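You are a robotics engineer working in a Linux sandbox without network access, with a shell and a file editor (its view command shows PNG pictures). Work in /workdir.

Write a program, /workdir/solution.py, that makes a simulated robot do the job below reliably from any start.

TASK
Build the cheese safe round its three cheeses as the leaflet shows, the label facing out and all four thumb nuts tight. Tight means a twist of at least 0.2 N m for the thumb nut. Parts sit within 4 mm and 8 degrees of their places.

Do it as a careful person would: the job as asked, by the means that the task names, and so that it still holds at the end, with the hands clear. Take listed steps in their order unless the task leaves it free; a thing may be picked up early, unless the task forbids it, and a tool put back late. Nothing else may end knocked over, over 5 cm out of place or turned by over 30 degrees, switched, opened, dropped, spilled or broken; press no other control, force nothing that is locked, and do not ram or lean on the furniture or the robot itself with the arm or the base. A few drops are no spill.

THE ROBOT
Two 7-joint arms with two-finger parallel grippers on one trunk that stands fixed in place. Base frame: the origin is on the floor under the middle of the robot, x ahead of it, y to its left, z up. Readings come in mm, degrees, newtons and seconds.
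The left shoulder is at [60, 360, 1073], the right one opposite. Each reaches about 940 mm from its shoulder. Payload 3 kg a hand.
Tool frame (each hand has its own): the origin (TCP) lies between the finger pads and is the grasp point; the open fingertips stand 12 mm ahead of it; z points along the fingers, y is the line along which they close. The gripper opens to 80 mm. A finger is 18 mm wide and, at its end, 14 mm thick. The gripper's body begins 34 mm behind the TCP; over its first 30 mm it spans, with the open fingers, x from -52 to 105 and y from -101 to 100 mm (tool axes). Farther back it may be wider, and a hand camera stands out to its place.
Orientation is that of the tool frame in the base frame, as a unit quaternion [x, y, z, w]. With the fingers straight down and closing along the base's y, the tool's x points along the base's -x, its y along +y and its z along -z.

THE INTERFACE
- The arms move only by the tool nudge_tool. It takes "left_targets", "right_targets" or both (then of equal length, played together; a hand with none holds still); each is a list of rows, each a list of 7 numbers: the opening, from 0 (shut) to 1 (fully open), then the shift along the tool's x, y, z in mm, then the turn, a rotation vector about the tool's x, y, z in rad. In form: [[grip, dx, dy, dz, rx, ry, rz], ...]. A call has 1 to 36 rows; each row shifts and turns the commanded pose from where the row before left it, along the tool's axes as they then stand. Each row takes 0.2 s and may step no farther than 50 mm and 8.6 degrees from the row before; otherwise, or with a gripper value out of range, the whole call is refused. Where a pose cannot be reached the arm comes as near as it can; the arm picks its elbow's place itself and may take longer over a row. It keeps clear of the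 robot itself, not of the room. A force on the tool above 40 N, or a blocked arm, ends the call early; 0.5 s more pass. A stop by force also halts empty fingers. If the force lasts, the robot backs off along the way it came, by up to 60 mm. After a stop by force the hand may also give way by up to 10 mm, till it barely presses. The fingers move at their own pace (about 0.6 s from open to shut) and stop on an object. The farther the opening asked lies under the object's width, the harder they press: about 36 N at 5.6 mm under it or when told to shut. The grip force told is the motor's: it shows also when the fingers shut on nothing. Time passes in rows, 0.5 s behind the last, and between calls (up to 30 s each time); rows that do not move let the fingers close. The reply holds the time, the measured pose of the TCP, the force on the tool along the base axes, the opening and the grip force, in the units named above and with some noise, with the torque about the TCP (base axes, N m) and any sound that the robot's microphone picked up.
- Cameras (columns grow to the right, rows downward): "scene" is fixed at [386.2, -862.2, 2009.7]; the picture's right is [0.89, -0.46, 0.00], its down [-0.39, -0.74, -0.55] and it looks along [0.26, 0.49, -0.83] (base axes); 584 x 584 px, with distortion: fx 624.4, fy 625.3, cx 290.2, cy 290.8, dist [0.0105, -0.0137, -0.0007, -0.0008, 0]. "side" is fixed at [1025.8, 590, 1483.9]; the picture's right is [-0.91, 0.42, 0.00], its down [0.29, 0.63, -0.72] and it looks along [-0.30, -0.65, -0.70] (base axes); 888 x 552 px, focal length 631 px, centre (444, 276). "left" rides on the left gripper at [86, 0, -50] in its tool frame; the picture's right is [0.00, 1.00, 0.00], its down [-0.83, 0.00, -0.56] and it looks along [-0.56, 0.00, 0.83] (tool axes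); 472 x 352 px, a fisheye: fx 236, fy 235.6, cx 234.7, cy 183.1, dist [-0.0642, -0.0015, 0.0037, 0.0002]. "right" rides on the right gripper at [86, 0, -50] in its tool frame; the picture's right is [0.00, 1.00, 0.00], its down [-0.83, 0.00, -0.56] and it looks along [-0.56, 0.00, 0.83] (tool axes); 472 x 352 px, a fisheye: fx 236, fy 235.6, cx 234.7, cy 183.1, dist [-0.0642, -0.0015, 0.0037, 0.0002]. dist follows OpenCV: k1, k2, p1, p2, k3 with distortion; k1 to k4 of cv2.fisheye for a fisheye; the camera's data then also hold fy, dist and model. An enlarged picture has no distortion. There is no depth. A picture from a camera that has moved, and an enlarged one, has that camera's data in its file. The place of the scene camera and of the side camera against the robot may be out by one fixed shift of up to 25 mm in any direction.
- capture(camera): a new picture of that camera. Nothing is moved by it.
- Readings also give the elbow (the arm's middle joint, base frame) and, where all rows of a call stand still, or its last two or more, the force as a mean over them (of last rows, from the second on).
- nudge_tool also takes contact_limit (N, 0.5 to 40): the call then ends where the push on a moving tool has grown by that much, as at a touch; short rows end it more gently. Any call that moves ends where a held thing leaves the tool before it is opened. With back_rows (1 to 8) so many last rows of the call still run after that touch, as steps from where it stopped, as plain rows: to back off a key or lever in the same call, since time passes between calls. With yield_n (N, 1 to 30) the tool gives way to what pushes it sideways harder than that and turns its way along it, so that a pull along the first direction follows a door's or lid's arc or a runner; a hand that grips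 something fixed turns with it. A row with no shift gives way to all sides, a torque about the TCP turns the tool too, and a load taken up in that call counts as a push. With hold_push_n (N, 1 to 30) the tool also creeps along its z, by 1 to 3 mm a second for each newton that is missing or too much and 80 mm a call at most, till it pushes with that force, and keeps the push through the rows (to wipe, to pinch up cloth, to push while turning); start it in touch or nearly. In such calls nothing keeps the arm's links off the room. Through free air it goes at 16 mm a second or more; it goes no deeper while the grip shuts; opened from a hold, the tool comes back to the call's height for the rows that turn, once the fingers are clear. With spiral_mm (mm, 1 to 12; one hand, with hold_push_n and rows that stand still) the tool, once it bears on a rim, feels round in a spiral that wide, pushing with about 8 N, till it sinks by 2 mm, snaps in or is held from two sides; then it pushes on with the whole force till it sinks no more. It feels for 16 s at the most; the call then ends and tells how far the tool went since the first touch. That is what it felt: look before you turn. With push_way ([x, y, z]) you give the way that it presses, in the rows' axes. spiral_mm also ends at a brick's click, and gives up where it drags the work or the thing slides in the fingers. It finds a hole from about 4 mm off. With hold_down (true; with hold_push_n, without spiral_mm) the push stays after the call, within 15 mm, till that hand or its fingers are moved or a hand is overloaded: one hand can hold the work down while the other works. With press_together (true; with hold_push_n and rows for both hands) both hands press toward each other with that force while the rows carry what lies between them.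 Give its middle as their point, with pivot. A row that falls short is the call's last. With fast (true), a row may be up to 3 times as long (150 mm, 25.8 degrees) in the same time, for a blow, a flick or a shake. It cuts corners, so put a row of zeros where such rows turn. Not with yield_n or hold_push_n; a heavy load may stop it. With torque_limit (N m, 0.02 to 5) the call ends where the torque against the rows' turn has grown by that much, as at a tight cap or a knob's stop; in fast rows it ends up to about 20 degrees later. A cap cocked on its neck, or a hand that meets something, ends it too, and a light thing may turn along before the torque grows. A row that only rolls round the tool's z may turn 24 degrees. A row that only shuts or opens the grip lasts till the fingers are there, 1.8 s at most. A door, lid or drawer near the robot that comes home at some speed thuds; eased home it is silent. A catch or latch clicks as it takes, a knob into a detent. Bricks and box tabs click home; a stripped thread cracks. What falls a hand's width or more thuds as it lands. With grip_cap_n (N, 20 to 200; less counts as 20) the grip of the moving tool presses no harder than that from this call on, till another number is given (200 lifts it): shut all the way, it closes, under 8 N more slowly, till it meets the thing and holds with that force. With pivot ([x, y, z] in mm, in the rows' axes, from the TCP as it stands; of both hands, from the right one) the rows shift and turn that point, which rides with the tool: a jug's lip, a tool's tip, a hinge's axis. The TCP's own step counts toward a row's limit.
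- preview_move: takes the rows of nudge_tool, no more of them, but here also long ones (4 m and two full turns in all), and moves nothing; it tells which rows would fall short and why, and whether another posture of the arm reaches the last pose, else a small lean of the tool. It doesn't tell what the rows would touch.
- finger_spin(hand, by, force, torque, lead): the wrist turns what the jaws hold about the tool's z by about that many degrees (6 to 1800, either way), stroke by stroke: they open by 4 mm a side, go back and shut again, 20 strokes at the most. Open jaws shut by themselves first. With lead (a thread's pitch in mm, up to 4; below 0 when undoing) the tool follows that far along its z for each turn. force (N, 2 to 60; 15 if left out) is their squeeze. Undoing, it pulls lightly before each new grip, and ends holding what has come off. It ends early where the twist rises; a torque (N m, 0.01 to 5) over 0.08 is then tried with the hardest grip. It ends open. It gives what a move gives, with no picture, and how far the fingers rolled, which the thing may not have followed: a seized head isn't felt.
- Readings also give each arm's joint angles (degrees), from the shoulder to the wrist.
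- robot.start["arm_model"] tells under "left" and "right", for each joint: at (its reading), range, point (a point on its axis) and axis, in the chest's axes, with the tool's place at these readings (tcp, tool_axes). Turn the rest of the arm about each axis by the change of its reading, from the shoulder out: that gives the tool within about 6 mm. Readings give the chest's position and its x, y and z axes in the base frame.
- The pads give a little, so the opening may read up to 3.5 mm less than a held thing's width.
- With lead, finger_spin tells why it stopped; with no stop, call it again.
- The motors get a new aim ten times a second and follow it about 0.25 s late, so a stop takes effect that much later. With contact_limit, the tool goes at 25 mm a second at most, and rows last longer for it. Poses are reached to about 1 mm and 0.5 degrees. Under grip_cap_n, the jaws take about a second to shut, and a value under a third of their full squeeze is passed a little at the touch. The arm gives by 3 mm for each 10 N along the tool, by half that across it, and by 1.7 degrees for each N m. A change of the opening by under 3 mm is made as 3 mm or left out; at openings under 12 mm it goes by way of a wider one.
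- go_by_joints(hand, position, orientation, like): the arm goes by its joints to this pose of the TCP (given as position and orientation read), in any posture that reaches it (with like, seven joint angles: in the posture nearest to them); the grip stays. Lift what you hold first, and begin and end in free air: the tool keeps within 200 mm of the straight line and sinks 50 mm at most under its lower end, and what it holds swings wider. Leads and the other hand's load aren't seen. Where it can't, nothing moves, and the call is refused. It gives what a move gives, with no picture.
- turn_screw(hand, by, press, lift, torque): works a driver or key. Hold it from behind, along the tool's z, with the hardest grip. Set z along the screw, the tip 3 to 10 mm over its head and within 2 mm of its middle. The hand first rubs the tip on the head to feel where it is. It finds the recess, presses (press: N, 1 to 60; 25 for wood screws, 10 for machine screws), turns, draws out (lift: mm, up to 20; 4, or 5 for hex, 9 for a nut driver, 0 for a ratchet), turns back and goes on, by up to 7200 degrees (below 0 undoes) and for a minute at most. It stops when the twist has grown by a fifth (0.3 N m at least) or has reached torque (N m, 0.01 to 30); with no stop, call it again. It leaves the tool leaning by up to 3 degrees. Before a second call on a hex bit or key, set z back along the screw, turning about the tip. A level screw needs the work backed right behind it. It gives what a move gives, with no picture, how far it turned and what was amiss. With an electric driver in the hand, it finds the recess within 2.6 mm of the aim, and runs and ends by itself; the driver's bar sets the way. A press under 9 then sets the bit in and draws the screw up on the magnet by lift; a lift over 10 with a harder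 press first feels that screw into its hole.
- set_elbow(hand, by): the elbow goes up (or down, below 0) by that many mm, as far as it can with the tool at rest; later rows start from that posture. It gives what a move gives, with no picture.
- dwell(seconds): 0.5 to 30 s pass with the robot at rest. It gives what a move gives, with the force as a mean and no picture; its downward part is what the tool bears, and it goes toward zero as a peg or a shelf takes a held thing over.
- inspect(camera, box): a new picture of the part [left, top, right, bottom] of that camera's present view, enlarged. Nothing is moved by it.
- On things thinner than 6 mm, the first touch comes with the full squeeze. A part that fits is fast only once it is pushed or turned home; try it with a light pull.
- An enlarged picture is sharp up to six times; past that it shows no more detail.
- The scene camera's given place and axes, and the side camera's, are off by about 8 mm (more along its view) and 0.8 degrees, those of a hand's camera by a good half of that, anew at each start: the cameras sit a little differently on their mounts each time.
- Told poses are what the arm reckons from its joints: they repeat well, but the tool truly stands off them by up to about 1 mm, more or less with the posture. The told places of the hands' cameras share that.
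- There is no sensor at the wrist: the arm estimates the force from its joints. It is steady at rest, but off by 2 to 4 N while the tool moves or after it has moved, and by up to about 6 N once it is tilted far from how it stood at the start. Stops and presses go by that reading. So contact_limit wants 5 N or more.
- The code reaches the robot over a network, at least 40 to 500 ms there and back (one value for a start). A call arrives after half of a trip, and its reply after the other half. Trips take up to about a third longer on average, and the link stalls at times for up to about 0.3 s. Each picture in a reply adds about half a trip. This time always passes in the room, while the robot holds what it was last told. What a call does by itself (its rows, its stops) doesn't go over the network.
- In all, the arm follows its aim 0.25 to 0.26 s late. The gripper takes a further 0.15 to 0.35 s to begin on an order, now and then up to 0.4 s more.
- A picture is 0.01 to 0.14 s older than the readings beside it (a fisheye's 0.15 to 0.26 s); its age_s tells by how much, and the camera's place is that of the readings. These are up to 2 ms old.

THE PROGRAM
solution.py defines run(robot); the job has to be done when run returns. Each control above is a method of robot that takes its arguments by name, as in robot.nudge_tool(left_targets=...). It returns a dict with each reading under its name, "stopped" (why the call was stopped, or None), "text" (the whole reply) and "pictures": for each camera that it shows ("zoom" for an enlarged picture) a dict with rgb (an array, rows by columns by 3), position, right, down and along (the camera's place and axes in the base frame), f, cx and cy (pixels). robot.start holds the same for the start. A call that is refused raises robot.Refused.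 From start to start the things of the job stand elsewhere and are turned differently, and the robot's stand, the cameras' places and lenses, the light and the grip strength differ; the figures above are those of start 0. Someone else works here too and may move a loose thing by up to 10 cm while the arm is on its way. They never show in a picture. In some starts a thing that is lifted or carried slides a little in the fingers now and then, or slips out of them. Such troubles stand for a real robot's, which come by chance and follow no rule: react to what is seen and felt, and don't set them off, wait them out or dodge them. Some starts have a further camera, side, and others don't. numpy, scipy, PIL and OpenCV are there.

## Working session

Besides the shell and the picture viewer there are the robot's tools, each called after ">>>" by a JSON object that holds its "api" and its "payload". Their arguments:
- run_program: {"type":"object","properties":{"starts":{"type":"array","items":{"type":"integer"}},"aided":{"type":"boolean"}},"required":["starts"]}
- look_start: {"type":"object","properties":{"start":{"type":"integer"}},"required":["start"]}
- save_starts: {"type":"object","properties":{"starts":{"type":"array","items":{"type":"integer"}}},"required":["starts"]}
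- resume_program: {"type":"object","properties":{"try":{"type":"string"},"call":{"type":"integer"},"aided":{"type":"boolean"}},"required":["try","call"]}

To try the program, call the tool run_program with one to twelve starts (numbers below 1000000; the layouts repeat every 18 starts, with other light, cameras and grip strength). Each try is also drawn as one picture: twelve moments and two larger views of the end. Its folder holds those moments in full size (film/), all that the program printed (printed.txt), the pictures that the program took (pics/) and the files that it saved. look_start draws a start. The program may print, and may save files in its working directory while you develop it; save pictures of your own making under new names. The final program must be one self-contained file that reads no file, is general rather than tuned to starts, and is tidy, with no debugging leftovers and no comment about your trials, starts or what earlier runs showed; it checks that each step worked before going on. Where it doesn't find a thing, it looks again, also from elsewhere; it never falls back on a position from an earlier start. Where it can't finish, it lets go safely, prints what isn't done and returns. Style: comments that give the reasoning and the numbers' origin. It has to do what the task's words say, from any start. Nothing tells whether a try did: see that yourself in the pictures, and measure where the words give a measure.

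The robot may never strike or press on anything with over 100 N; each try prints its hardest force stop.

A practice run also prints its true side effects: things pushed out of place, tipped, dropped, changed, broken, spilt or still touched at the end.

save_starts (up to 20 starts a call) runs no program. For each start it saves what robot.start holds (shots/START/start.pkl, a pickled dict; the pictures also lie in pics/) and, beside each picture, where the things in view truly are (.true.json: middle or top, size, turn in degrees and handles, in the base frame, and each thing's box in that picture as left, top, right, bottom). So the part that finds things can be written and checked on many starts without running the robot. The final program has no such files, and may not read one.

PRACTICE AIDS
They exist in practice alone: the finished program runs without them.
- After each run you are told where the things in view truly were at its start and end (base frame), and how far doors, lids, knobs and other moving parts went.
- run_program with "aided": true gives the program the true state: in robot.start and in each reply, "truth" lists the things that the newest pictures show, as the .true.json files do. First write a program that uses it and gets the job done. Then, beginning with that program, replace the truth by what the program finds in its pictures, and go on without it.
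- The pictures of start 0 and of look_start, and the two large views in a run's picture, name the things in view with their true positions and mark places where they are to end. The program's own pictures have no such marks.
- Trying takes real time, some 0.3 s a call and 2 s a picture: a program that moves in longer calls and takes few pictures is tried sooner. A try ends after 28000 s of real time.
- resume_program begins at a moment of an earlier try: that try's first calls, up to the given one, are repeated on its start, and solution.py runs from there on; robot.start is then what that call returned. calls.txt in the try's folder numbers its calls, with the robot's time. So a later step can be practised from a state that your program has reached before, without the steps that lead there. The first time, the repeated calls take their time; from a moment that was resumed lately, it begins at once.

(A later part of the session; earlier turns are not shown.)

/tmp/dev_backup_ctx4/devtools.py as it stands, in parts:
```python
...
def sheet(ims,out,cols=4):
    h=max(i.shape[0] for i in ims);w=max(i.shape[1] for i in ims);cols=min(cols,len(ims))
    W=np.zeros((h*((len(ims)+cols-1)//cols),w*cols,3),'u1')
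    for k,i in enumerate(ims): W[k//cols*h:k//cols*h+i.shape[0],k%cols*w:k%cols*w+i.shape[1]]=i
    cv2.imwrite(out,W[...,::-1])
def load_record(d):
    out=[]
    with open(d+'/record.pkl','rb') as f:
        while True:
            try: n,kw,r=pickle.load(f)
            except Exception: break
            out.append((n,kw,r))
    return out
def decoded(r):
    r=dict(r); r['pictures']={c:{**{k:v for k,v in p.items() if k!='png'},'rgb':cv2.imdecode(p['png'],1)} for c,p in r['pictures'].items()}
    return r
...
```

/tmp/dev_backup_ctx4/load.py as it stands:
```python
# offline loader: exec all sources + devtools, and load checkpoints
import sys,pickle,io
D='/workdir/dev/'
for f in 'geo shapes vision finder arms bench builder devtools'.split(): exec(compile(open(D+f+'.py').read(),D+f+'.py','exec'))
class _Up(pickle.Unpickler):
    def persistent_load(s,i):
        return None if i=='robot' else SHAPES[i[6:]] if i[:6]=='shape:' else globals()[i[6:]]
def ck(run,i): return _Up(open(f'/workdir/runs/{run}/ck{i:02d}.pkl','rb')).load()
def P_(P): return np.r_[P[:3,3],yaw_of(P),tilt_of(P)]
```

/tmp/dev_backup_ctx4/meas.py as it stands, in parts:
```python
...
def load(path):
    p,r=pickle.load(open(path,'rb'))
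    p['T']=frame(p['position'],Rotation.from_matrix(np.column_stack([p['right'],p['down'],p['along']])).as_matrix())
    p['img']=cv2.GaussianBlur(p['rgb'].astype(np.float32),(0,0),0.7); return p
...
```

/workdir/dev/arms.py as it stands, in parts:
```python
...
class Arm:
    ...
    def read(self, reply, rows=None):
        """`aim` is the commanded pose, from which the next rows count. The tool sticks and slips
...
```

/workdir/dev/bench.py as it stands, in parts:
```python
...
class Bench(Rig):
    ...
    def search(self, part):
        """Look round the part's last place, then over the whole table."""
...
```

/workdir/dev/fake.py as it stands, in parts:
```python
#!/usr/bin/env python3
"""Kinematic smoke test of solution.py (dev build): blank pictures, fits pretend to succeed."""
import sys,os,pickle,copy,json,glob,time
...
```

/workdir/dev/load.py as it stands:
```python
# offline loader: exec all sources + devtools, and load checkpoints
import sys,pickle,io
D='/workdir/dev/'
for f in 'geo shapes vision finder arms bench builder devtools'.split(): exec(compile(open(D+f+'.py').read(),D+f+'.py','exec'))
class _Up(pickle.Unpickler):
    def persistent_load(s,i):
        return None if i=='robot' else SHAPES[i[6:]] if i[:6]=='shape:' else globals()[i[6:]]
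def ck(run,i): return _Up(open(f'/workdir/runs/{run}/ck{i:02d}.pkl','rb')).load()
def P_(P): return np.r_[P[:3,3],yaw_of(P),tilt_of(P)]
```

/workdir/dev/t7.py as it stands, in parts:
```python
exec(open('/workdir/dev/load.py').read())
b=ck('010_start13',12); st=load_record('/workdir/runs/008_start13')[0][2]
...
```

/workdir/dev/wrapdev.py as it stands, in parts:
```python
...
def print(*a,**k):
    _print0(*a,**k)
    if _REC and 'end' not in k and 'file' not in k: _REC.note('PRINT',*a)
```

```bash
cd /workdir; for s in 2 4; do echo "=== $s"; awk '/===== 21/{p=1} p' runs/015_start$s/log.txt | grep -v "play\|  fit" | cut -c1-260; done
```

```text
=== 2
[62 94] ===== 21 labelled panel
[73 115] T far labelled panel {'centre': [759.0, -155.0, 749.0], 'yaw': -90.0, 'tilt': 90, 'foot_top_z': [740.0, 757.0]}
[75 118] T far labelled panel {'centre': [759.0, -155.0, 749.0], 'yaw': -90.0, 'tilt': 90, 'foot_top_z': [740.0, 757.0]}
[77 121] T far labelled panel {'centre': [759.0, -155.0, 749.0], 'yaw': -90.0, 'tilt': 90, 'foot_top_z': [740.0, 757.0]}
[79 123] T near {'centre': [759.0, -155.0, 749.0], 'yaw': -90.0, 'tilt': 90, 'foot_top_z': [740.0, 757.0]}
[81 129] stopped nudge_tool stopped in row 19 (right hand): the force on the tool changed by as much as was asked; the commanded pose now 
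[81 129] TOUCH tip z 746.7
[86 132] T shut w 0.0 {'centre': [758.0, -155.0, 749.0], 'yaw': -90.0, 'tilt': 90, 'foot_top_z': [740.0, 757.0]}
[88 134] T up8 w 0.0 {'centre': [758.0, -155.0, 749.0], 'yaw': -90.0, 'tilt': 90, 'foot_top_z': [740.0, 757.0]}
[90 137] T up20 w 0.0 {'centre': [758.0, -155.0, 749.0], 'yaw': -90.0, 'tilt': 90, 'foot_top_z': [740.0, 757.0]}
[92 139] T up100 w 0.0 {'centre': [758.0, -155.0, 749.0], 'yaw': -90.0, 'tilt': 90, 'foot_top_z': [740.0, 757.0]}
[95 142] T dropped w 40.0 {'centre': [758.0, -155.0, 749.0], 'yaw': -90.0, 'tilt': 90, 'foot_top_z': [740.0, 757.0]}
[96 146] ===== 22 short panel
[107 165] T far short panel {'centre': [750.0, 50.0, 755.0], 'yaw': -77.0, 'tilt': 96, 'foot_top_z': [740.0, 769.0]}
[109 168] T far short panel {'centre': [750.0, 50.0, 755.0], 'yaw': -77.0, 'tilt': 96, 'foot_top_z': [740.0, 769.0]}
[111 171] T far short panel {'centre': [750.0, 50.0, 755.0], 'yaw': -77.0, 'tilt': 96, 'foot_top_z': [740.0, 769.0]}
[113 174] T near {'centre': [750.0, 50.0, 755.0], 'yaw': -77.0, 'tilt': 96, 'foot_top_z': [740.0, 769.0]}
[115 179] stopped nudge_tool stopped in row 14 (right hand): the force on the tool changed by as much as was asked; the commanded pose now 
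[115 179] TOUCH tip z 761.1
[120 181] T shut w 0.0 {'centre': [750.0, 49.0, 756.0], 'yaw': -77.0, 'tilt': 90, 'foot_top_z': [740.0, 771.0]}
[122 184] T up8 w 0.0 {'centre': [750.0, 50.0, 755.0], 'yaw': -77.0, 'tilt': 96, 'foot_top_z': [740.0, 769.0]}
[124 186] T up20 w 0.0 {'centre': [750.0, 50.0, 755.0], 'yaw': -77.0, 'tilt': 96, 'foot_top_z': [740.0, 769.0]}
[126 189] T up100 w 0.0 {'centre': [750.0, 50.0, 755.0], 'yaw': -77.0, 'tilt': 96, 'foot_top_z': [740.0, 769.0]}
[129 192] T dropped w 40.0 {'centre': [750.0, 50.0, 755.0], 'yaw': -77.0, 'tilt': 96, 'foot_top_z': [740.0, 769.0]}
[130 196] ===== 25 reach
[132 201] stop None [3.9, 0.9, 15.1, 138.2, -100.8, 13.6, 24.7]
[133 203] stop None [14.3, 6.1, 24.8, 157.8, -140.0, 78.8, 77.5]
[134 206] stop None [18.2, 50.9, 18.6, 142.8, -149.1, 107.8, 83.9]
[135 208] stop None [12.0, 5.8, 27.1, 158.0, -140.0, 78.6, 77.2]
[136 211] stop None [-1.5, 14.0, 23.3, 112.5, -6.9, 55.1, -64.9]
[137 218] stop -70 -70 None [95.2, 70.5, -76.5, 110.9, 153.4, 4.6, -79.2]
[138 221] stop -70 0 None [74.3, 48.1, -72.9, 96.2, 48.1, 73.0, -2.4]
[139 223] stop -70 40 None [24.0, 68.8, -44.0, 24.9, 51.5, 131.3, 17.7]
[140 226] stop -70 0 None [74.0, 47.0, -71.7, 96.4, 46.5, 72.3, -1.7]
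[141 229] stop 0 -70 None [54.2, 24.1, -49.1, 120.9, 111.3, 65.4, -130.8]
[142 232] stop 0 0 None [71.3, 42.0, -66.2, 96.9, 40.6, 69.0, -68.9]
[143 234] stop 0 40 None [58.4, 63.2, -63.5, 59.5, 19.7, 105.2, -59.0]
[144 236] stop 0 0 None [70.9, 42.4, -66.3, 96.3, 41.3, 69.7, -68.8]
[145 239] stop 70 -70 None [16.7, 58.0, -27.4, 55.2, 71.1, 125.4, -132.5]
[146 242] stop 70 0 None [68.0, 38.1, -60.9, 96.9, 35.8, 67.1, -136.0]
[147 244] stop 70 40 None [91.6, 54.3, -76.7, 112.0, 22.1, 39.0, -120.1]
[148 246] stop 70 0 None [67.1, 37.2, -59.5, 97.0, 34.6, 66.6, -135.5]
[151 256] stop None [-13.3, 14.1, 50.3, 127.9, -90.2, 32.5, 19.5]
[152 258] stop None [4.5, 22.6, 48.0, 143.4, -132.9, 88.5, 63.3]
[153 260] stop None [18.7, 58.8, 31.0, 129.2, -146.2, 108.2, 70.4]
[154 262] stop None [3.8, 23.0, 48.6, 143.2, -132.9, 88.7, 62.9]
[155 265] stop None [-17.9, 38.1, 60.6, 96.9, -35.6, 66.8, -37.6]
[156 269] stop -70 -70 left hand out of reach, approached as far as the arm can [-2.5, 83.5, 74.6, 28.7, -9.9, 112.5, -102.4]
[157 271] stop -70 0 None [-13.5, 50.1, 62.2, 80.7, -44.4, 75.5, -93.0]
[158 273] stop -70 40 None [-1.6, 37.0, 48.2, 94.5, -73.6, 70.4, -70.3]
[159 276] stop -70 0 None [-13.0, 49.3, 61.1, 80.9, -43.5, 75.1, -92.9]
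[160 279] stop 0 -70 None [-43.3, 73.5, 77.5, 116.3, -13.3, 4.3, -68.2]
[161 282] stop 0 0 None [-1.4, 38.7, 40.6, 82.6, -26.0, 68.4, -31.2]
[162 284] stop 0 40 left hand out of reach, approached as far as the arm can [32.1, 64.4, 11.6, 27.1, -30.6, 114.3, -40.6]
[163 286] stop 0 0 None [11.7, 33.9, 22.1, 83.1, -13.3, 65.5, -37.9]
[164 289] stop 70 -70 None [81.2, 48.0, -48.0, 116.5, 43.1, -28.4, 9.1]
[165 292] stop 70 0 None [65.2, 42.9, -50.4, 82.2, 33.6, 70.5, 7.2]
[166 294] stop 70 40 left hand out of reach, approached as far as the arm can [34.5, 66.4, -35.1, 25.4, 39.3, 115.4, 18.3]
[167 296] stop 70 0 None [64.6, 43.0, -50.0, 81.6, 33.6, 71.2, 7.7]
[172 303] PRINT DONE 303
=== 4
[60 98] ===== 21 labelled panel
[71 122] T far labelled panel {'centre': [726.0, -87.0, 759.0], 'yaw': -84.0, 'tilt': 68, 'foot_top_z': [728.0, 790.0]}
[73 125] T far labelled panel {'centre': [726.0, -87.0, 759.0], 'yaw': -84.0, 'tilt': 68, 'foot_top_z': [728.0, 790.0]}
[75 128] T far labelled panel {'centre': [726.0, -87.0, 759.0], 'yaw': -84.0, 'tilt': 68, 'foot_top_z': [728.0, 790.0]}
[77 131] T near {'centre': [726.0, -87.0, 759.0], 'yaw': -84.0, 'tilt': 68, 'foot_top_z': [728.0, 790.0]}
[79 136] stopped nudge_tool stopped in row 14 (right hand): the force on the tool changed by as much as was asked; the commanded pose now 
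[79 136] TOUCH tip z 784.4
[84 139] T shut w 0.0 {'centre': [728.0, -86.0, 748.0], 'yaw': -84.0, 'tilt': 81, 'foot_top_z': [728.0, 768.0]}
[86 142] T up8 w 0.0 {'centre': [728.0, -86.0, 748.0], 'yaw': -84.0, 'tilt': 81, 'foot_top_z': [728.0, 768.0]}
[88 144] T up20 w 0.0 {'centre': [728.0, -86.0, 748.0], 'yaw': -84.0, 'tilt': 81, 'foot_top_z': [728.0, 768.0]}
[90 148] T up100 w 0.0 {'centre': [728.0, -86.0, 748.0], 'yaw': -84.0, 'tilt': 81, 'foot_top_z': [728.0, 768.0]}
[93 151] T dropped w 40.0 {'centre': [728.0, -86.0, 748.0], 'yaw': -84.0, 'tilt': 81, 'foot_top_z': [728.0, 768.0]}
[94 155] ===== 22 short panel
[105 179] T far short panel {'centre': [739.0, 21.0, 758.0], 'yaw': -90.0, 'tilt': 81, 'foot_top_z': [744.0, 772.0]}
[107 182] T far short panel {'centre': [739.0, 21.0, 758.0], 'yaw': -90.0, 'tilt': 81, 'foot_top_z': [744.0, 772.0]}
[109 185] T far short panel {'centre': [739.0, 21.0, 758.0], 'yaw': -90.0, 'tilt': 81, 'foot_top_z': [744.0, 772.0]}
[111 188] T near {'centre': [739.0, 21.0, 758.0], 'yaw': -90.0, 'tilt': 81, 'foot_top_z': [744.0, 772.0]}
[113 193] stopped nudge_tool stopped in row 12 (right hand): the force on the tool changed by as much as was asked; the commanded pose now 
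[113 193] TOUCH tip z 767.7
[118 196] T shut w 0.0 {'centre': [747.0, 21.0, 760.0], 'yaw': -89.0, 'tilt': 86, 'foot_top_z': [751.0, 769.0]}
[120 199] T up8 w 0.0 {'centre': [747.0, 21.0, 756.0], 'yaw': -90.0, 'tilt': 81, 'foot_top_z': [743.0, 770.0]}
[122 201] T up20 w 0.0 {'centre': [747.0, 21.0, 756.0], 'yaw': -90.0, 'tilt': 81, 'foot_top_z': [743.0, 770.0]}
[124 204] T up100 w 0.0 {'centre': [747.0, 21.0, 756.0], 'yaw': -90.0, 'tilt': 81, 'foot_top_z': [743.0, 770.0]}
[127 208] T dropped w 40.0 {'centre': [747.0, 21.0, 756.0], 'yaw': -90.0, 'tilt': 81, 'foot_top_z': [743.0, 770.0]}
[128 212] ===== 25 reach
[130 218] stop None [-3.5, 0.6, 22.6, 138.5, -100.0, 13.8, 24.1]
[131 220] stop None [6.9, 5.8, 31.8, 158.0, -140.7, 78.1, 77.0]
[132 222] stop None [17.7, 50.8, 18.8, 142.9, -149.7, 107.9, 83.5]
[133 224] stop None [11.4, 5.9, 27.7, 158.0, -140.2, 78.8, 77.1]
[134 228] stop None [-2.1, 13.6, 23.8, 113.0, -6.4, 54.5, -65.3]
[135 234] stop -70 -70 None [94.9, 70.2, -76.1, 110.7, 152.0, 4.0, -78.0]
[136 238] stop -70 0 None [73.6, 47.1, -71.5, 96.1, 46.7, 72.3, -1.9]
[137 240] stop -70 40 None [21.9, 66.6, -32.6, 26.1, 41.7, 129.2, 18.7]
[138 242] stop -70 0 None [61.4, 32.3, -50.9, 97.7, 27.4, 63.4, 8.6]
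[139 246] stop 0 -70 None [22.2, 17.2, -13.5, 120.0, 104.3, 54.0, -133.9]
[140 249] stop 0 0 None [45.9, 25.4, -31.4, 98.5, 14.8, 60.3, -53.9]
[141 251] stop 0 40 None [45.3, 51.0, -33.2, 59.6, -3.2, 103.4, -47.6]
[142 253] stop 0 0 None [45.6, 25.2, -30.9, 98.7, 14.3, 60.1, -53.8]
[143 256] stop 70 -70 None [5.5, 54.5, -4.8, 57.4, 55.7, 117.5, -129.5]
[144 259] stop 70 0 None [40.1, 24.1, -24.5, 98.5, 11.3, 60.2, -121.8]
[145 262] stop 70 40 None [65.0, 24.3, -43.4, 111.0, -32.8, 42.2, -84.5]
[146 264] stop 70 0 None [39.9, 23.9, -24.3, 98.8, 10.9, 59.7, -122.1]
[149 274] stop None [-32.3, 25.8, 72.8, 128.2, -96.7, 44.5, 17.7]
[150 276] stop None [-6.0, 28.6, 58.0, 143.9, -136.6, 93.4, 59.6]
[151 278] stop None [18.0, 59.1, 31.5, 129.0, -146.7, 108.4, 70.3]
[152 280] stop None [4.0, 23.0, 48.6, 143.1, -132.6, 88.7, 62.9]
[153 284] stop None [-18.2, 38.4, 61.2, 97.0, -36.4, 66.9, -37.1]
[154 288] stop -70 -70 left hand out of reach, approached as far as the arm can [-1.7, 83.6, 74.7, 27.2, -10.3, 113.1, -102.5]
[155 291] stop -70 0 None [-11.4, 47.3, 57.7, 81.2, -40.3, 73.6, -94.5]
[156 294] stop -70 40 None [1.5, 35.1, 43.7, 94.6, -70.7, 68.0, -71.0]
[157 296] stop -70 0 None [-11.4, 46.4, 57.1, 82.0, -39.7, 72.7, -94.6]
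[158 299] stop 0 -70 None [-42.8, 70.9, 77.6, 116.5, -3.8, 4.2, -75.2]
[159 302] stop 0 0 None [1.6, 37.3, 36.0, 82.7, -22.4, 67.4, -33.0]
[160 304] stop 0 40 left hand out of reach, approached as far as the arm can [30.3, 64.6, 17.8, 27.4, -35.8, 114.5, -39.7]
[161 306] stop 0 0 None [4.3, 36.0, 32.3, 83.0, -19.9, 66.8, -34.3]
[162 310] stop 70 -70 None [87.1, 53.1, -57.6, 119.5, 30.2, -25.7, 27.1]
[163 313] stop 70 0 None [59.0, 38.7, -40.7, 82.7, 25.9, 68.2, 11.2]
[164 315] stop 70 40 left hand out of reach, approached as far as the arm can [33.0, 65.1, -27.4, 26.3, 32.3, 114.5, 19.1]
[165 317] stop 70 0 None [57.2, 37.6, -38.0, 83.0, 24.4, 67.5, 12.1]
[170 325] PRINT DONE 325
```

```bash
cd /workdir; nproc; free -g | head -2; grep -l "left the tool" runs/*/log.txt; for f in $(grep -l "left the tool" runs/01[2345]*/log.txt); do echo "=== $f"; grep -B4 -A1 "stopped.*left the tool" $f | grep -v "  fit\|  hold" | sed 's/ M\[[^]]*\]//g; s/  */ /g' | cut -c1-150; done
```

```text
2
               total        used        free      shared  buff/cache   available
Mem:               3           0           3           0           0           3
runs/014_start18/log.txt
runs/014_start19/log.txt
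runs/014_start20/log.txt
runs/015_start0/log.txt
=== runs/014_start18/log.txt
[81 109] play r1 [ 642.5 -267.5 812. 270.97 0.08 0.08] w54.5 g0.0 F[ 0.4 -1.2 1.7] 
[82 112] play r11 [ 642.4 -268. 765.5 271.46 0.16 -0. ] w54.5 g0.0 F[-0.5 -1. 0.8] {'contact_limit': 7.0} 
[83 113] play r1 [ 642.3 -268. 765.2 271.46 0.16 -0. ] w41.2 g15.3 F[-0.7 -1. 0.9] 
[84 114] play r1 [ 641.9 -268.1 780.2 271.46 0.08 -0.08] w41.2 g15.4 F[-1.3 -1.9 -0.4] 
[85 115] stopped nudge_tool stopped in row 4 (right hand): the held thing left the tool; the commanded pose is now the measured one
[85 115] play r14 [ 641.5 -269.3 930.6 271.46 -0.16 0. ] w38.2 g0.0 F[ 0.9 -0.9 1. ] 
[85 115] PRINT Starting the step again: stopped in row 4 (right hand): the held thing left the tool; the commanded pose is now the measured one.
[86 116] play l2 [ 640.3 469.8 1020.1 179.77 -0.11 -0. ] w80.0 g0.0 F[-0.1 1.3 -1. ] r2 [ 641.5 -269.3 930.8 271.46 -0.16 0. ] w38.2 g0.0 F[ 0.7 -0.7 
--
[159 237] play l1 [769.1 194.7 886.9 32.27 0.3 -0.21] w39.1 g0.1 F[-0.9 1.3 0.2] 
[160 239] play l7 [769.8 195.6 861.5 32.27 0.22 -0.06] w39.1 g0.0 F[0.7 0.3 1.3] {'contact_limit': 7.0} 
[161 240] play l1 [769.9 195.6 861.8 32.27 -0.08 0.14] w26.0 g40.5 F[0. 0.1 1.5] 
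[162 241] play l1 [770.8 195.5 876.1 32.27 -0.16 0.28] w26.0 g40.1 F[ 0.3 0.9 -1. ] 
[163 243] stopped nudge_tool stopped in row 5 (left hand): the held thing left the tool; the commanded pose is now the measured one
[163 243] play l17 [ 763.4 158. 1007.6 44.31 0.11 -0.04] w0.0 g30.0 F[-0.3 0.9 -0.9] thud
[163 243] PRINT Starting the step again: stopped in row 5 (left hand): the held thing left the tool; the commanded pose is now the measured one.
[164 244] play l2 [ 763.3 157.5 1007.4 44.31 0.11 -0.04] w0.0 g30.5 F[ 0.1 1.1 -0.5] r2 [ 630.5 -539.9 1019.9 180.11 -0. -0. ] w39.1 g0.0 F[-0.2 -0.1 
=== runs/014_start19/log.txt
[549 1001] play r1 [592.5 48.1 775.6 210.27 0.11 -0.03] w37.5 g0.0 F[ 2.7 -2.3 -0.6] 
[550 1003] play r6 [591.8 47.5 754.2 210.27 0.11 -0.03] w37.5 g0.1 F[ 1. -2. 0.2] {'contact_limit': 7.0} 
[551 1005] play r1 [591.8 47.4 754.3 209.66 0.11 -0.03] w24.2 g45.1 F[ 0.4 -2.5 0.3] 
[552 1006] play r1 [591.1 47. 769. 209.66 0.11 -0.03] w24.2 g45.2 F[ 0.7 -1.9 -0.8] 
[553 1009] stopped nudge_tool stopped in row 13 (right hand): the held thing left the tool; the commanded pose is now the measured one
[553 1009] play r18 [ 601.6 -341.7 942.4 242.93 -0.16 -0.04] w0.0 g34.4 F[ 0.8 -1.6 -0.5] thud, thud
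[553 1009] PRINT Starting the step again: stopped in row 13 (right hand): the held thing left the tool; the commanded pose is now the measured one.
[554 1010] play l2 [ 639.8 470.5 1020.3 180.34 -0.11 0.46] w19.5 g0.0 F[-0.3 -1.5 -1.3] r2 [ 601.6 -342. 942.1 242.77 -0.1 0.06] w0.0 g34.7 F[ 0.2 -0.
=== runs/014_start20/log.txt
[24 37] play r6 [ 837.9 -368.9 766.4 286.26 -0.14 0.18] w28.5 g0.0 F[-1.1 2.3 -1.2] {'contact_limit': 7.0} 
[25 38] play r1 [ 838.1 -368.9 766.6 286.17 -0.14 0.18] w15.9 g27.6 F[-0.3 2.2 -1. ] 
[26 39] play r1 [ 838. -369.1 781. 286.17 -0.14 0.18] w15.9 g28.1 F[ 0.6 0.5 -3.5] 
[27 40] play r1 [ 837.4 -369.5 796. 286.17 -0.07 0.09] w15.9 g27.9 F[ 0.3 1.3 -4.8] 
[28 42] stopped nudge_tool stopped in row 6 (right hand): the held thing left the tool; the commanded pose is now the measured one
[28 42] play r17 [ 784.2 -479.5 812.5 249.64 0.25 -0.04] w0.0 g22.4 F[ 0.1 0.2 -0.2] 
[28 42] PRINT Starting the step again: stopped in row 6 (right hand): the held thing left the tool; the commanded pose is now the measured one.
[29 44] play l2 [ 639.6 469.2 1020.3 180.11 -0.11 0. ] w79.9 g0.0 F[ 1.3 -2.3 0.3] r2 [ 784.2 -479.6 812.5 249.64 0.25 -0.04] w0.0 g21.7 F[-0.1 0.1 0.
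--
[412 629] play r1 [593.1 100.8 776. 270. -0.24 -0.08] w38.1 g0.1 F[-0.1 1.9 0.4] 
[413 631] play r6 [593.7 100.2 754.9 270. -0.08 -0.24] w38.1 g0.0 F[-0.1 0.5 0.3] {'contact_limit': 7.0} 
[414 632] play r1 [593.6 100.3 755.2 270. -0.08 0.24] w24.4 g28.1 F[0.3 0.4 0.3] 
[415 633] play r1 [593.6 100.9 769.9 270. -0. 0.32] w24.4 g28.1 F[ 1.9 1.4 -0.7] 
[416 635] stopped nudge_tool stopped in row 4 (right hand): the held thing left the tool; the commanded pose is now the measured one
[416 635] play r22 [594.2 101. 905.8 270. -0. 0.16] w0.0 g21.7 F[ 0. -0.1 0.4] thud
[416 635] PRINT Starting the step again: stopped in row 4 (right hand): the held thing left the tool; the commanded pose is now the measured one.
[417 636] play l2 [ 639.8 470.4 1019.8 180. 0.11 0.23] w19.2 g0.1 F[ 1.1 -1.9 0.3] r2 [594.2 101.2 905.8 270. 0.08 0.08] w0.0 g22.1 F[-0.2 0.3 0.2] th
--
[454 708] play r1 [699.1 69.6 768.8 270.32 -0.08 -0.08] w24.1 g27.4 F[ 0.2 1.5 -1. ] 
[455 712] play r19 [ 739.9 -542.5 942.6 259.86 0.16 0.01] w24.1 g28.0 F[ 0.5 0.9 -0.5] 
[458 716] stopped nudge_tool stopped in row 11 (right hand): the held thing left the tool; the commanded pose is now the measured one
[458 716] play r22 [ 641.5 -133.7 958.8 266.68 -0.32 -0.01] w0.0 g21.7 F[ 0.1 -0.3 -0.1] thud
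[458 716] PRINT Starting the step again: stopped in row 11 (right hand): the held thing left the tool; the commanded pose is now the measured one.
[459 717] play l2 [ 639.9 469.7 1021. 180.23 -0.11 0. ] w79.9 g0.1 F[ 1.7 -0.8 -0.9] r2 [ 641.5 -133.8 958.7 266.6 -0.32 -0.01] w0.0 g22.3 F[ 0. -0.2 
=== runs/015_start0/log.txt
[101 150] play r1 [ 639.8 -114. 800.2 271.21 -0.16 -0.16] w57.0 g0.1 F[-0.5 -0.2 -0.3] 
[102 153] play r9 [ 639.2 -114.4 763.8 271.21 -0.16 -0.16] w57.0 g0.1 F[ 0. -0.4 0.6] {'contact_limit': 7.0} 
[103 154] play r1 [ 639.3 -114.4 764. 271.21 -0.16 -0.16] w42.7 g14.1 F[ 0.1 -0.3 0.6] 
[104 155] play r1 [ 639.5 -114.3 777.9 271.21 -0.08 -0.24] w42.7 g14.3 F[ 0.2 -1.1 -1.1] 
[105 156] stopped nudge_tool stopped in row 5 (right hand): the held thing left the tool; the commanded pose is now the measured one
[105 156] play r5 [739.2 -57.5 866.8 271.13 0.08 -0.24] w38.8 g0.0 F[ 0.7 -0.4 -0.5] 
[105 156] MISHAP stopped in row 5 (right hand): the held thing left the tool; the commanded pose is now the measured one
[106 157] play l2 [ 640.3 469.9 1020.4 179.77 -0.11 -0.11] w80.0 g0.1 F[0. 1.7 0.1] r2 [739. -57.5 867. 271.13 0.08 -0.08] w38.8 g0.1 F[ 0.7 -0.5 -1.1
```

```bash
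cd /workdir; for s in 21 23; do echo "== $s"; grep -E "\] T |=====.*proto" runs/015_start$s/log.txt | python3 -c "
import sys,re
for l in sys.stdin:
    if '=====' in l: print(); print(l.strip()); continue
    m=re.search(r'T (\S+) toolyaw (\S+) z (\S+) Mz (\S+) w (\S+) g (\S+) .*\'centre\': \[\S+, \S+, (\S+)\], \'yaw\': (\S+?),',l)
    if m: print('%s t%.0f M%s g%.0f n%.0f'%(m[1][:3],float(m[2]),m[4],float(m[6]),float(m[8])),end=' | ')
"; done; grep -h "play" runs/015_start21/log.txt | sed -n '/M\[/p' | tail -3 | cut -c1-200
```

```text
== 21

[185 300] ===== 21 proto 1
sta t70 M0.24 g27 n113 | str t69 M0.05 g15 n-156 | str t69 M0.03 g15 n-66 | str t70 M0.08 g14 n24 | str t69 M0.12 g15 n114 | str t70 M0.05 g16 n-163 | str t70 M0.09 g16 n-83 | str t69 M-0.12 g16 n-5 | bac t350 M0.14 g16 n-5 | +40 t310 M0.04 g16 n-45 | +40 t270 M0.14 g16 n-85 | +40 t230 M0.17 g17 n-124 | +40 t190 M0.03 g16 n-162 | +40 t150 M0.08 g14 n164 | +40 t110 M0.26 g15 n124 | +40 t69 M-0.15 g15 n111 | bac t350 M0.04 g16 n111 | +40 t309 M-0.03 g15 n111 | pro t350 M0.02 g27 n111 | +2 t348 M0.07 g27 n111 | +2 t346 M0.02 g27 n111 | +2 t344 M0.15 g27 n111 | ope t344 M0.08 g0 n111 | shu t344 M0.09 g27 n111 | +2 t342 M0.1 g27 n111 | +2 t339 M0.06 g27 n111 | +2 t338 M0.18 g27 n111 | ope t338 M0.12 g0 n111 | shu t338 M-0.06 g27 n111 | +2 t336 M0.25 g27 n111 | +2 t334 M0.4 g27 n110 | +2 t332 M0.44 g27 n109 | ope t332 M0.22 g0 n108 | shu t332 M0.15 g27 n108 | +20 t312 M0.01 g27 n105 | +20 t292 M0.26 g27 n105 | +20 t272 M-0.02 g27 n105 | ope t272 M0.09 g0 n105 | 
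[288 455] ===== 22 proto 3
sta t365 M0.3 g27 n-9 | str t85 M0.2 g16 n71 | str t85 M0.14 g16 n153 | str t85 M0.06 g16 n-126 | str t85 M0.08 g16 n-48 | str t85 M0.12 g15 n40 | str t85 M0.08 g16 n121 | str t85 M0.1 g16 n-159 | spu t125 M0.07 g0 n-11 | spu t166 M0.01 g0 n-13 | spu t118 M0.07 g0 n-16 | pro t365 M0.09 g27 n-16 | +2 t363 M0.12 g27 n-16 | +2 t361 M0.14 g27 n-16 | +2 t359 M0.07 g26 n-16 | ope t359 M0.06 g0 n-16 | shu t359 M0.14 g27 n-16 | +2 t358 M0.36 g27 n-16 | +2 t356 M0.34 g27 n-16 | +2 t353 M0.42 g27 n-16 | ope t353 M0.15 g0 n-16 | shu t353 M0.1 g26 n-16 | +2 t352 M0.33 g28 n-16 | +2 t349 M0.36 g27 n-16 | +2 t347 M0.29 g27 n-16 | ope t347 M0.09 g0 n-16 | shu t347 M0.01 g27 n-16 | +20 t327 M0.1 g27 n-16 | +20 t307 M-0.05 g27 n-16 | +20 t287 M0.05 g27 n-16 | ope t287 M-0.07 g0 n-16 | == 23

[192 328] ===== 21 proto 4
sta t350 M-0.15 g43 n32 | str t71 M-0.25 g43 n114 | str t71 M-0.29 g43 n-167 | str t70 M-0.14 g43 n-89 | str t71 M-0.19 g43 n-6 | str t71 M-0.34 g43 n73 | str t70 M-0.1 g42 n149 | str t71 M-0.18 g43 n-131 | str t71 M-0.36 g43 n14 | str t71 M-0.17 g43 n13 | str t71 M-0.07 g43 n13 | str t71 M-0.23 g43 n13 | pro t351 M-0.04 g43 n13 | +2 t349 M-0.05 g44 n13 | +2 t347 M0.06 g43 n13 | +2 t345 M0.05 g43 n12 | ope t345 M-0.25 g0 n12 | shu t345 M-0.39 g43 n12 | +2 t343 M-0.25 g44 n12 | +2 t341 M-0.06 g43 n12 | +2 t339 M-0.2 g43 n12 | ope t339 M-0.31 g0 n12 | shu t339 M-0.41 g43 n12 | +2 t337 M-0.15 g43 n12 | +2 t335 M-0.27 g43 n12 | +2 t333 M-0.31 g44 n12 | ope t333 M-0.19 g0 n12 | shu t332 M-0.37 g43 n12 | +20 t313 M-0.1 g43 n12 | +20 t293 M0.39 g43 n12 | +20 t272 M-0.25 g43 n12 | ope t273 M-0.18 g0 n12 | 
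[285 492] ===== 22 proto 2
sta t366 M-0.23 g43 n12 | str t87 M-0.25 g17 n12 | str t86 M-0.27 g17 n12 | str t86 M-0.29 g20 n12 | str t86 M-0.16 g17 n12 | spu t56 M-0.18 g0 n12 | pro t367 M-0.14 g43 n12 | +2 t364 M-0.25 g44 n12 | +2 t363 M-0.22 g43 n12 | +2 t360 M-0.28 g43 n12 | ope t360 M-0.3 g0 n12 | shu t360 M-0.3 g43 n12 | +2 t359 M-0.35 g43 n12 | +2 t357 M-0.29 g43 n12 | +2 t354 M-0.28 g43 n12 | ope t354 M-0.29 g0 n12 | shu t354 M-0.28 g44 n12 | +2 t352 M-0.34 g43 n12 | +2 t350 M-0.28 g43 n12 | +2 t348 M-0.3 g43 n12 | ope t348 M-0.28 g0 n12 | shu t348 M-0.28 g43 n12 | +20 t328 M-0.31 g43 n12 | +20 t308 M-0.17 g43 n12 | +20 t288 M-0.21 g43 n12 | ope t288 M-0.22 g0 n12 | [377 689] play l2 [ 640.4   469.3  1020.2   179.89    0.23   -0.34] w39.0 g0.1 F[ 0.1 -0.7  1.6] M[0.25 0.09 0.  ]  
[378 689] play r1 [ 743.7  -359.7   954.7   287.25   -0.09   -0.07] w38.4 g0.0 F[ 0.6 -0.4  0.1] M[0.01 0.1  0.14]  
[379 693] play r15 [ 628.9  -539.5  1019.4   179.54   -0.35    0.34] w38.4 g0.0 F[ 1.1  0.5 -0.6] M[0.14 0.07 0.15]  
```

```bash
cd /workdir; ls runs/015_start2 runs/015_start2/pics | head -70 | tr '\n' ' '; cat dev/mont.py
```

```text
runs/015_start2: calls.txt ck00.pkl ck01.pkl ck02.pkl ck03.pkl ck04.pkl ck21.pkl film film.png log.txt ov pics printed.txt record.pkl solution.py  runs/015_start2/pics: 000_left.json 000_left.png 000_right.json 000_right.png 000_scene.json 000_scene.png 000_side.json 000_side.png 002_left.json 002_left.png 003_right.json 003_right.png 004_zoom.json 004_zoom.png 005_zoom.json 005_zoom.png 008_left.json 008_left.png 009_right.json 009_right.png 010_zoom.json 010_zoom.png 011_zoom.json 011_zoom.png 014_left.json 014_left.png 015_right.json 015_right.png 016_zoom.json 016_zoom.png 018_zoom.json 018_zoom.png 021_left.json 021_left.png 022_right.json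 022_right.png 023_zoom.json 023_zoom.png 024_zoom.json 024_zoom.png 027_zoom.json 027_zoom.png 036_zoom.json 036_zoom.png 042_zoom.json 042_zoom.png 044_zoom.json 044_zoom.png 052_zoom.json 052_zoom.png 053_zoom.json 053_zoom.png import sys
from PIL import Image, ImageDraw
def mont(files,out,cols=3,scale=1.0):
    ims=[Image.open(f).convert('RGB') for f in files]
    ims=[im.resize((int(im.width*scale),int(im.height*scale)),Image.LANCZOS) for im in ims]
    w=max(i.width for i in ims);h=max(i.height for i in ims)
    W=Image.new('RGB',(w*min(cols,len(ims)),h*((len(ims)+cols-1)//cols)))
    for i,(im,f) in enumerate(zip(ims,files)):
        ImageDraw.Draw(im).text((3,3),f.split('/')[-1],fill=(255,255,0))
        W.paste(im,((i%cols)*w,(i//cols)*h))
    W.save(out)
if __name__=='__main__':
    mont(sys.argv[4:],sys.argv[1],int(sys.argv[2]),float(sys.argv[3]))
```

```bash
cd /workdir; ls runs/015_start2/pics | grep png | tail -32 | tr '\n' ' '; cd runs/015_start2/pics; python3 /workdir/dev/mont.py /tmp/a.png 3 0.9 079_zoom.png 082_zoom.png 085_zoom.png 113_zoom.png 116_zoom.png 119_zoom.png
```

```text
052_zoom.png 053_zoom.png 055_zoom.png 056_zoom.png 060_zoom.png 063_zoom.png 065_zoom.png 075_zoom.png 078_zoom.png 089_right.png 092_right.png 094_right.png 096_zoom.png 100_zoom.png 104_zoom.png 105_right.png 107_right.png 109_right.png 112_right.png 115_right.png 119_zoom.png 129_right.png 132_right.png 134_right.png 136_zoom.png 140_zoom.png 143_zoom.png 144_right.png 146_right.png 148_right.png 151_right.png 154_right.png Traceback (most recent call last):
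  File "/workdir/dev/mont.py", line 13, in <module>
    mont(sys.argv[4:],sys.argv[1],int(sys.argv[2]),float(sys.argv[3]))
    ~~~~^^^^^^^^^^^^^^^^^^^^^^^^^^^^^^^^^^^^^^^^^^^^^^^^^^^^^^^^^^^^^^
  File "/workdir/dev/mont.py", line 4, in mont
    ims=[Image.open(f).convert('RGB') for f in files]
         ~~~~~~~~~~^^^
    fp = builtins.open(filename, "rb")
FileNotFoundError: [Errno 2] No such file or directory: '079_zoom.png'
```

View /tmp/a.png

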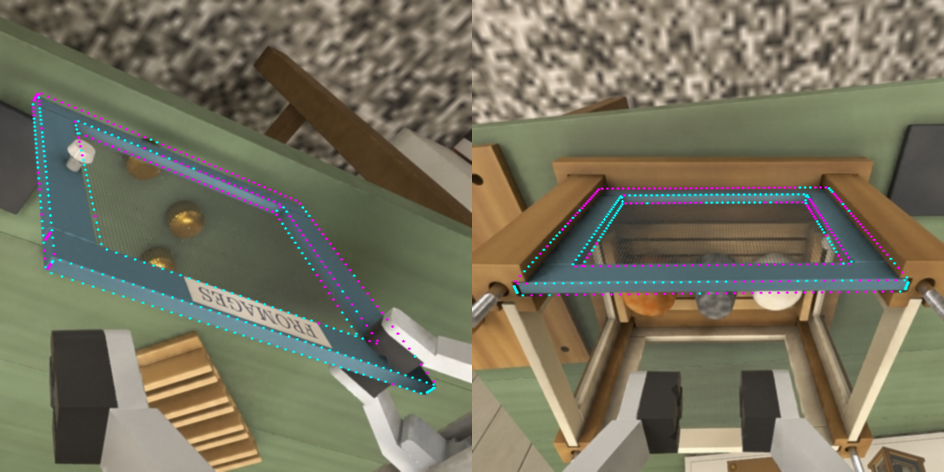

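```bash
cd /workdir; cat > dev/pics.py <<'E'
# pics.py RUN out cols scale i j k ...   (call numbers as in log.txt)
import sys; exec(open('/workdir/dev/load.py').read())
R=load_record('/workdir/runs/'+sys.argv[1]); ims=[]
for i in map(int,sys.argv[5:]):
    for c,p in decoded(R[i][2])['pictures'].items():
        im=cv2.resize(p['rgb'],None,fx=float(sys.argv[4]),fy=float(sys.argv[4]),interpolation=cv2.INTER_AREA); cv2.putText(im,str(i),(3,14),0,.5,(255,255,0),1); ims.append(im)
sheet(ims,sys.argv[2],int(sys.argv[3]))
E
python3 dev/pics.py 015_start2 /tmp/a.png 3 0.7 79 82 85 113 116 119; python3 dev/mont.py /tmp/b.png 2 1 start0/pics/000_scene.png start0/pics/000_side.png
```

```text
(no output)
```

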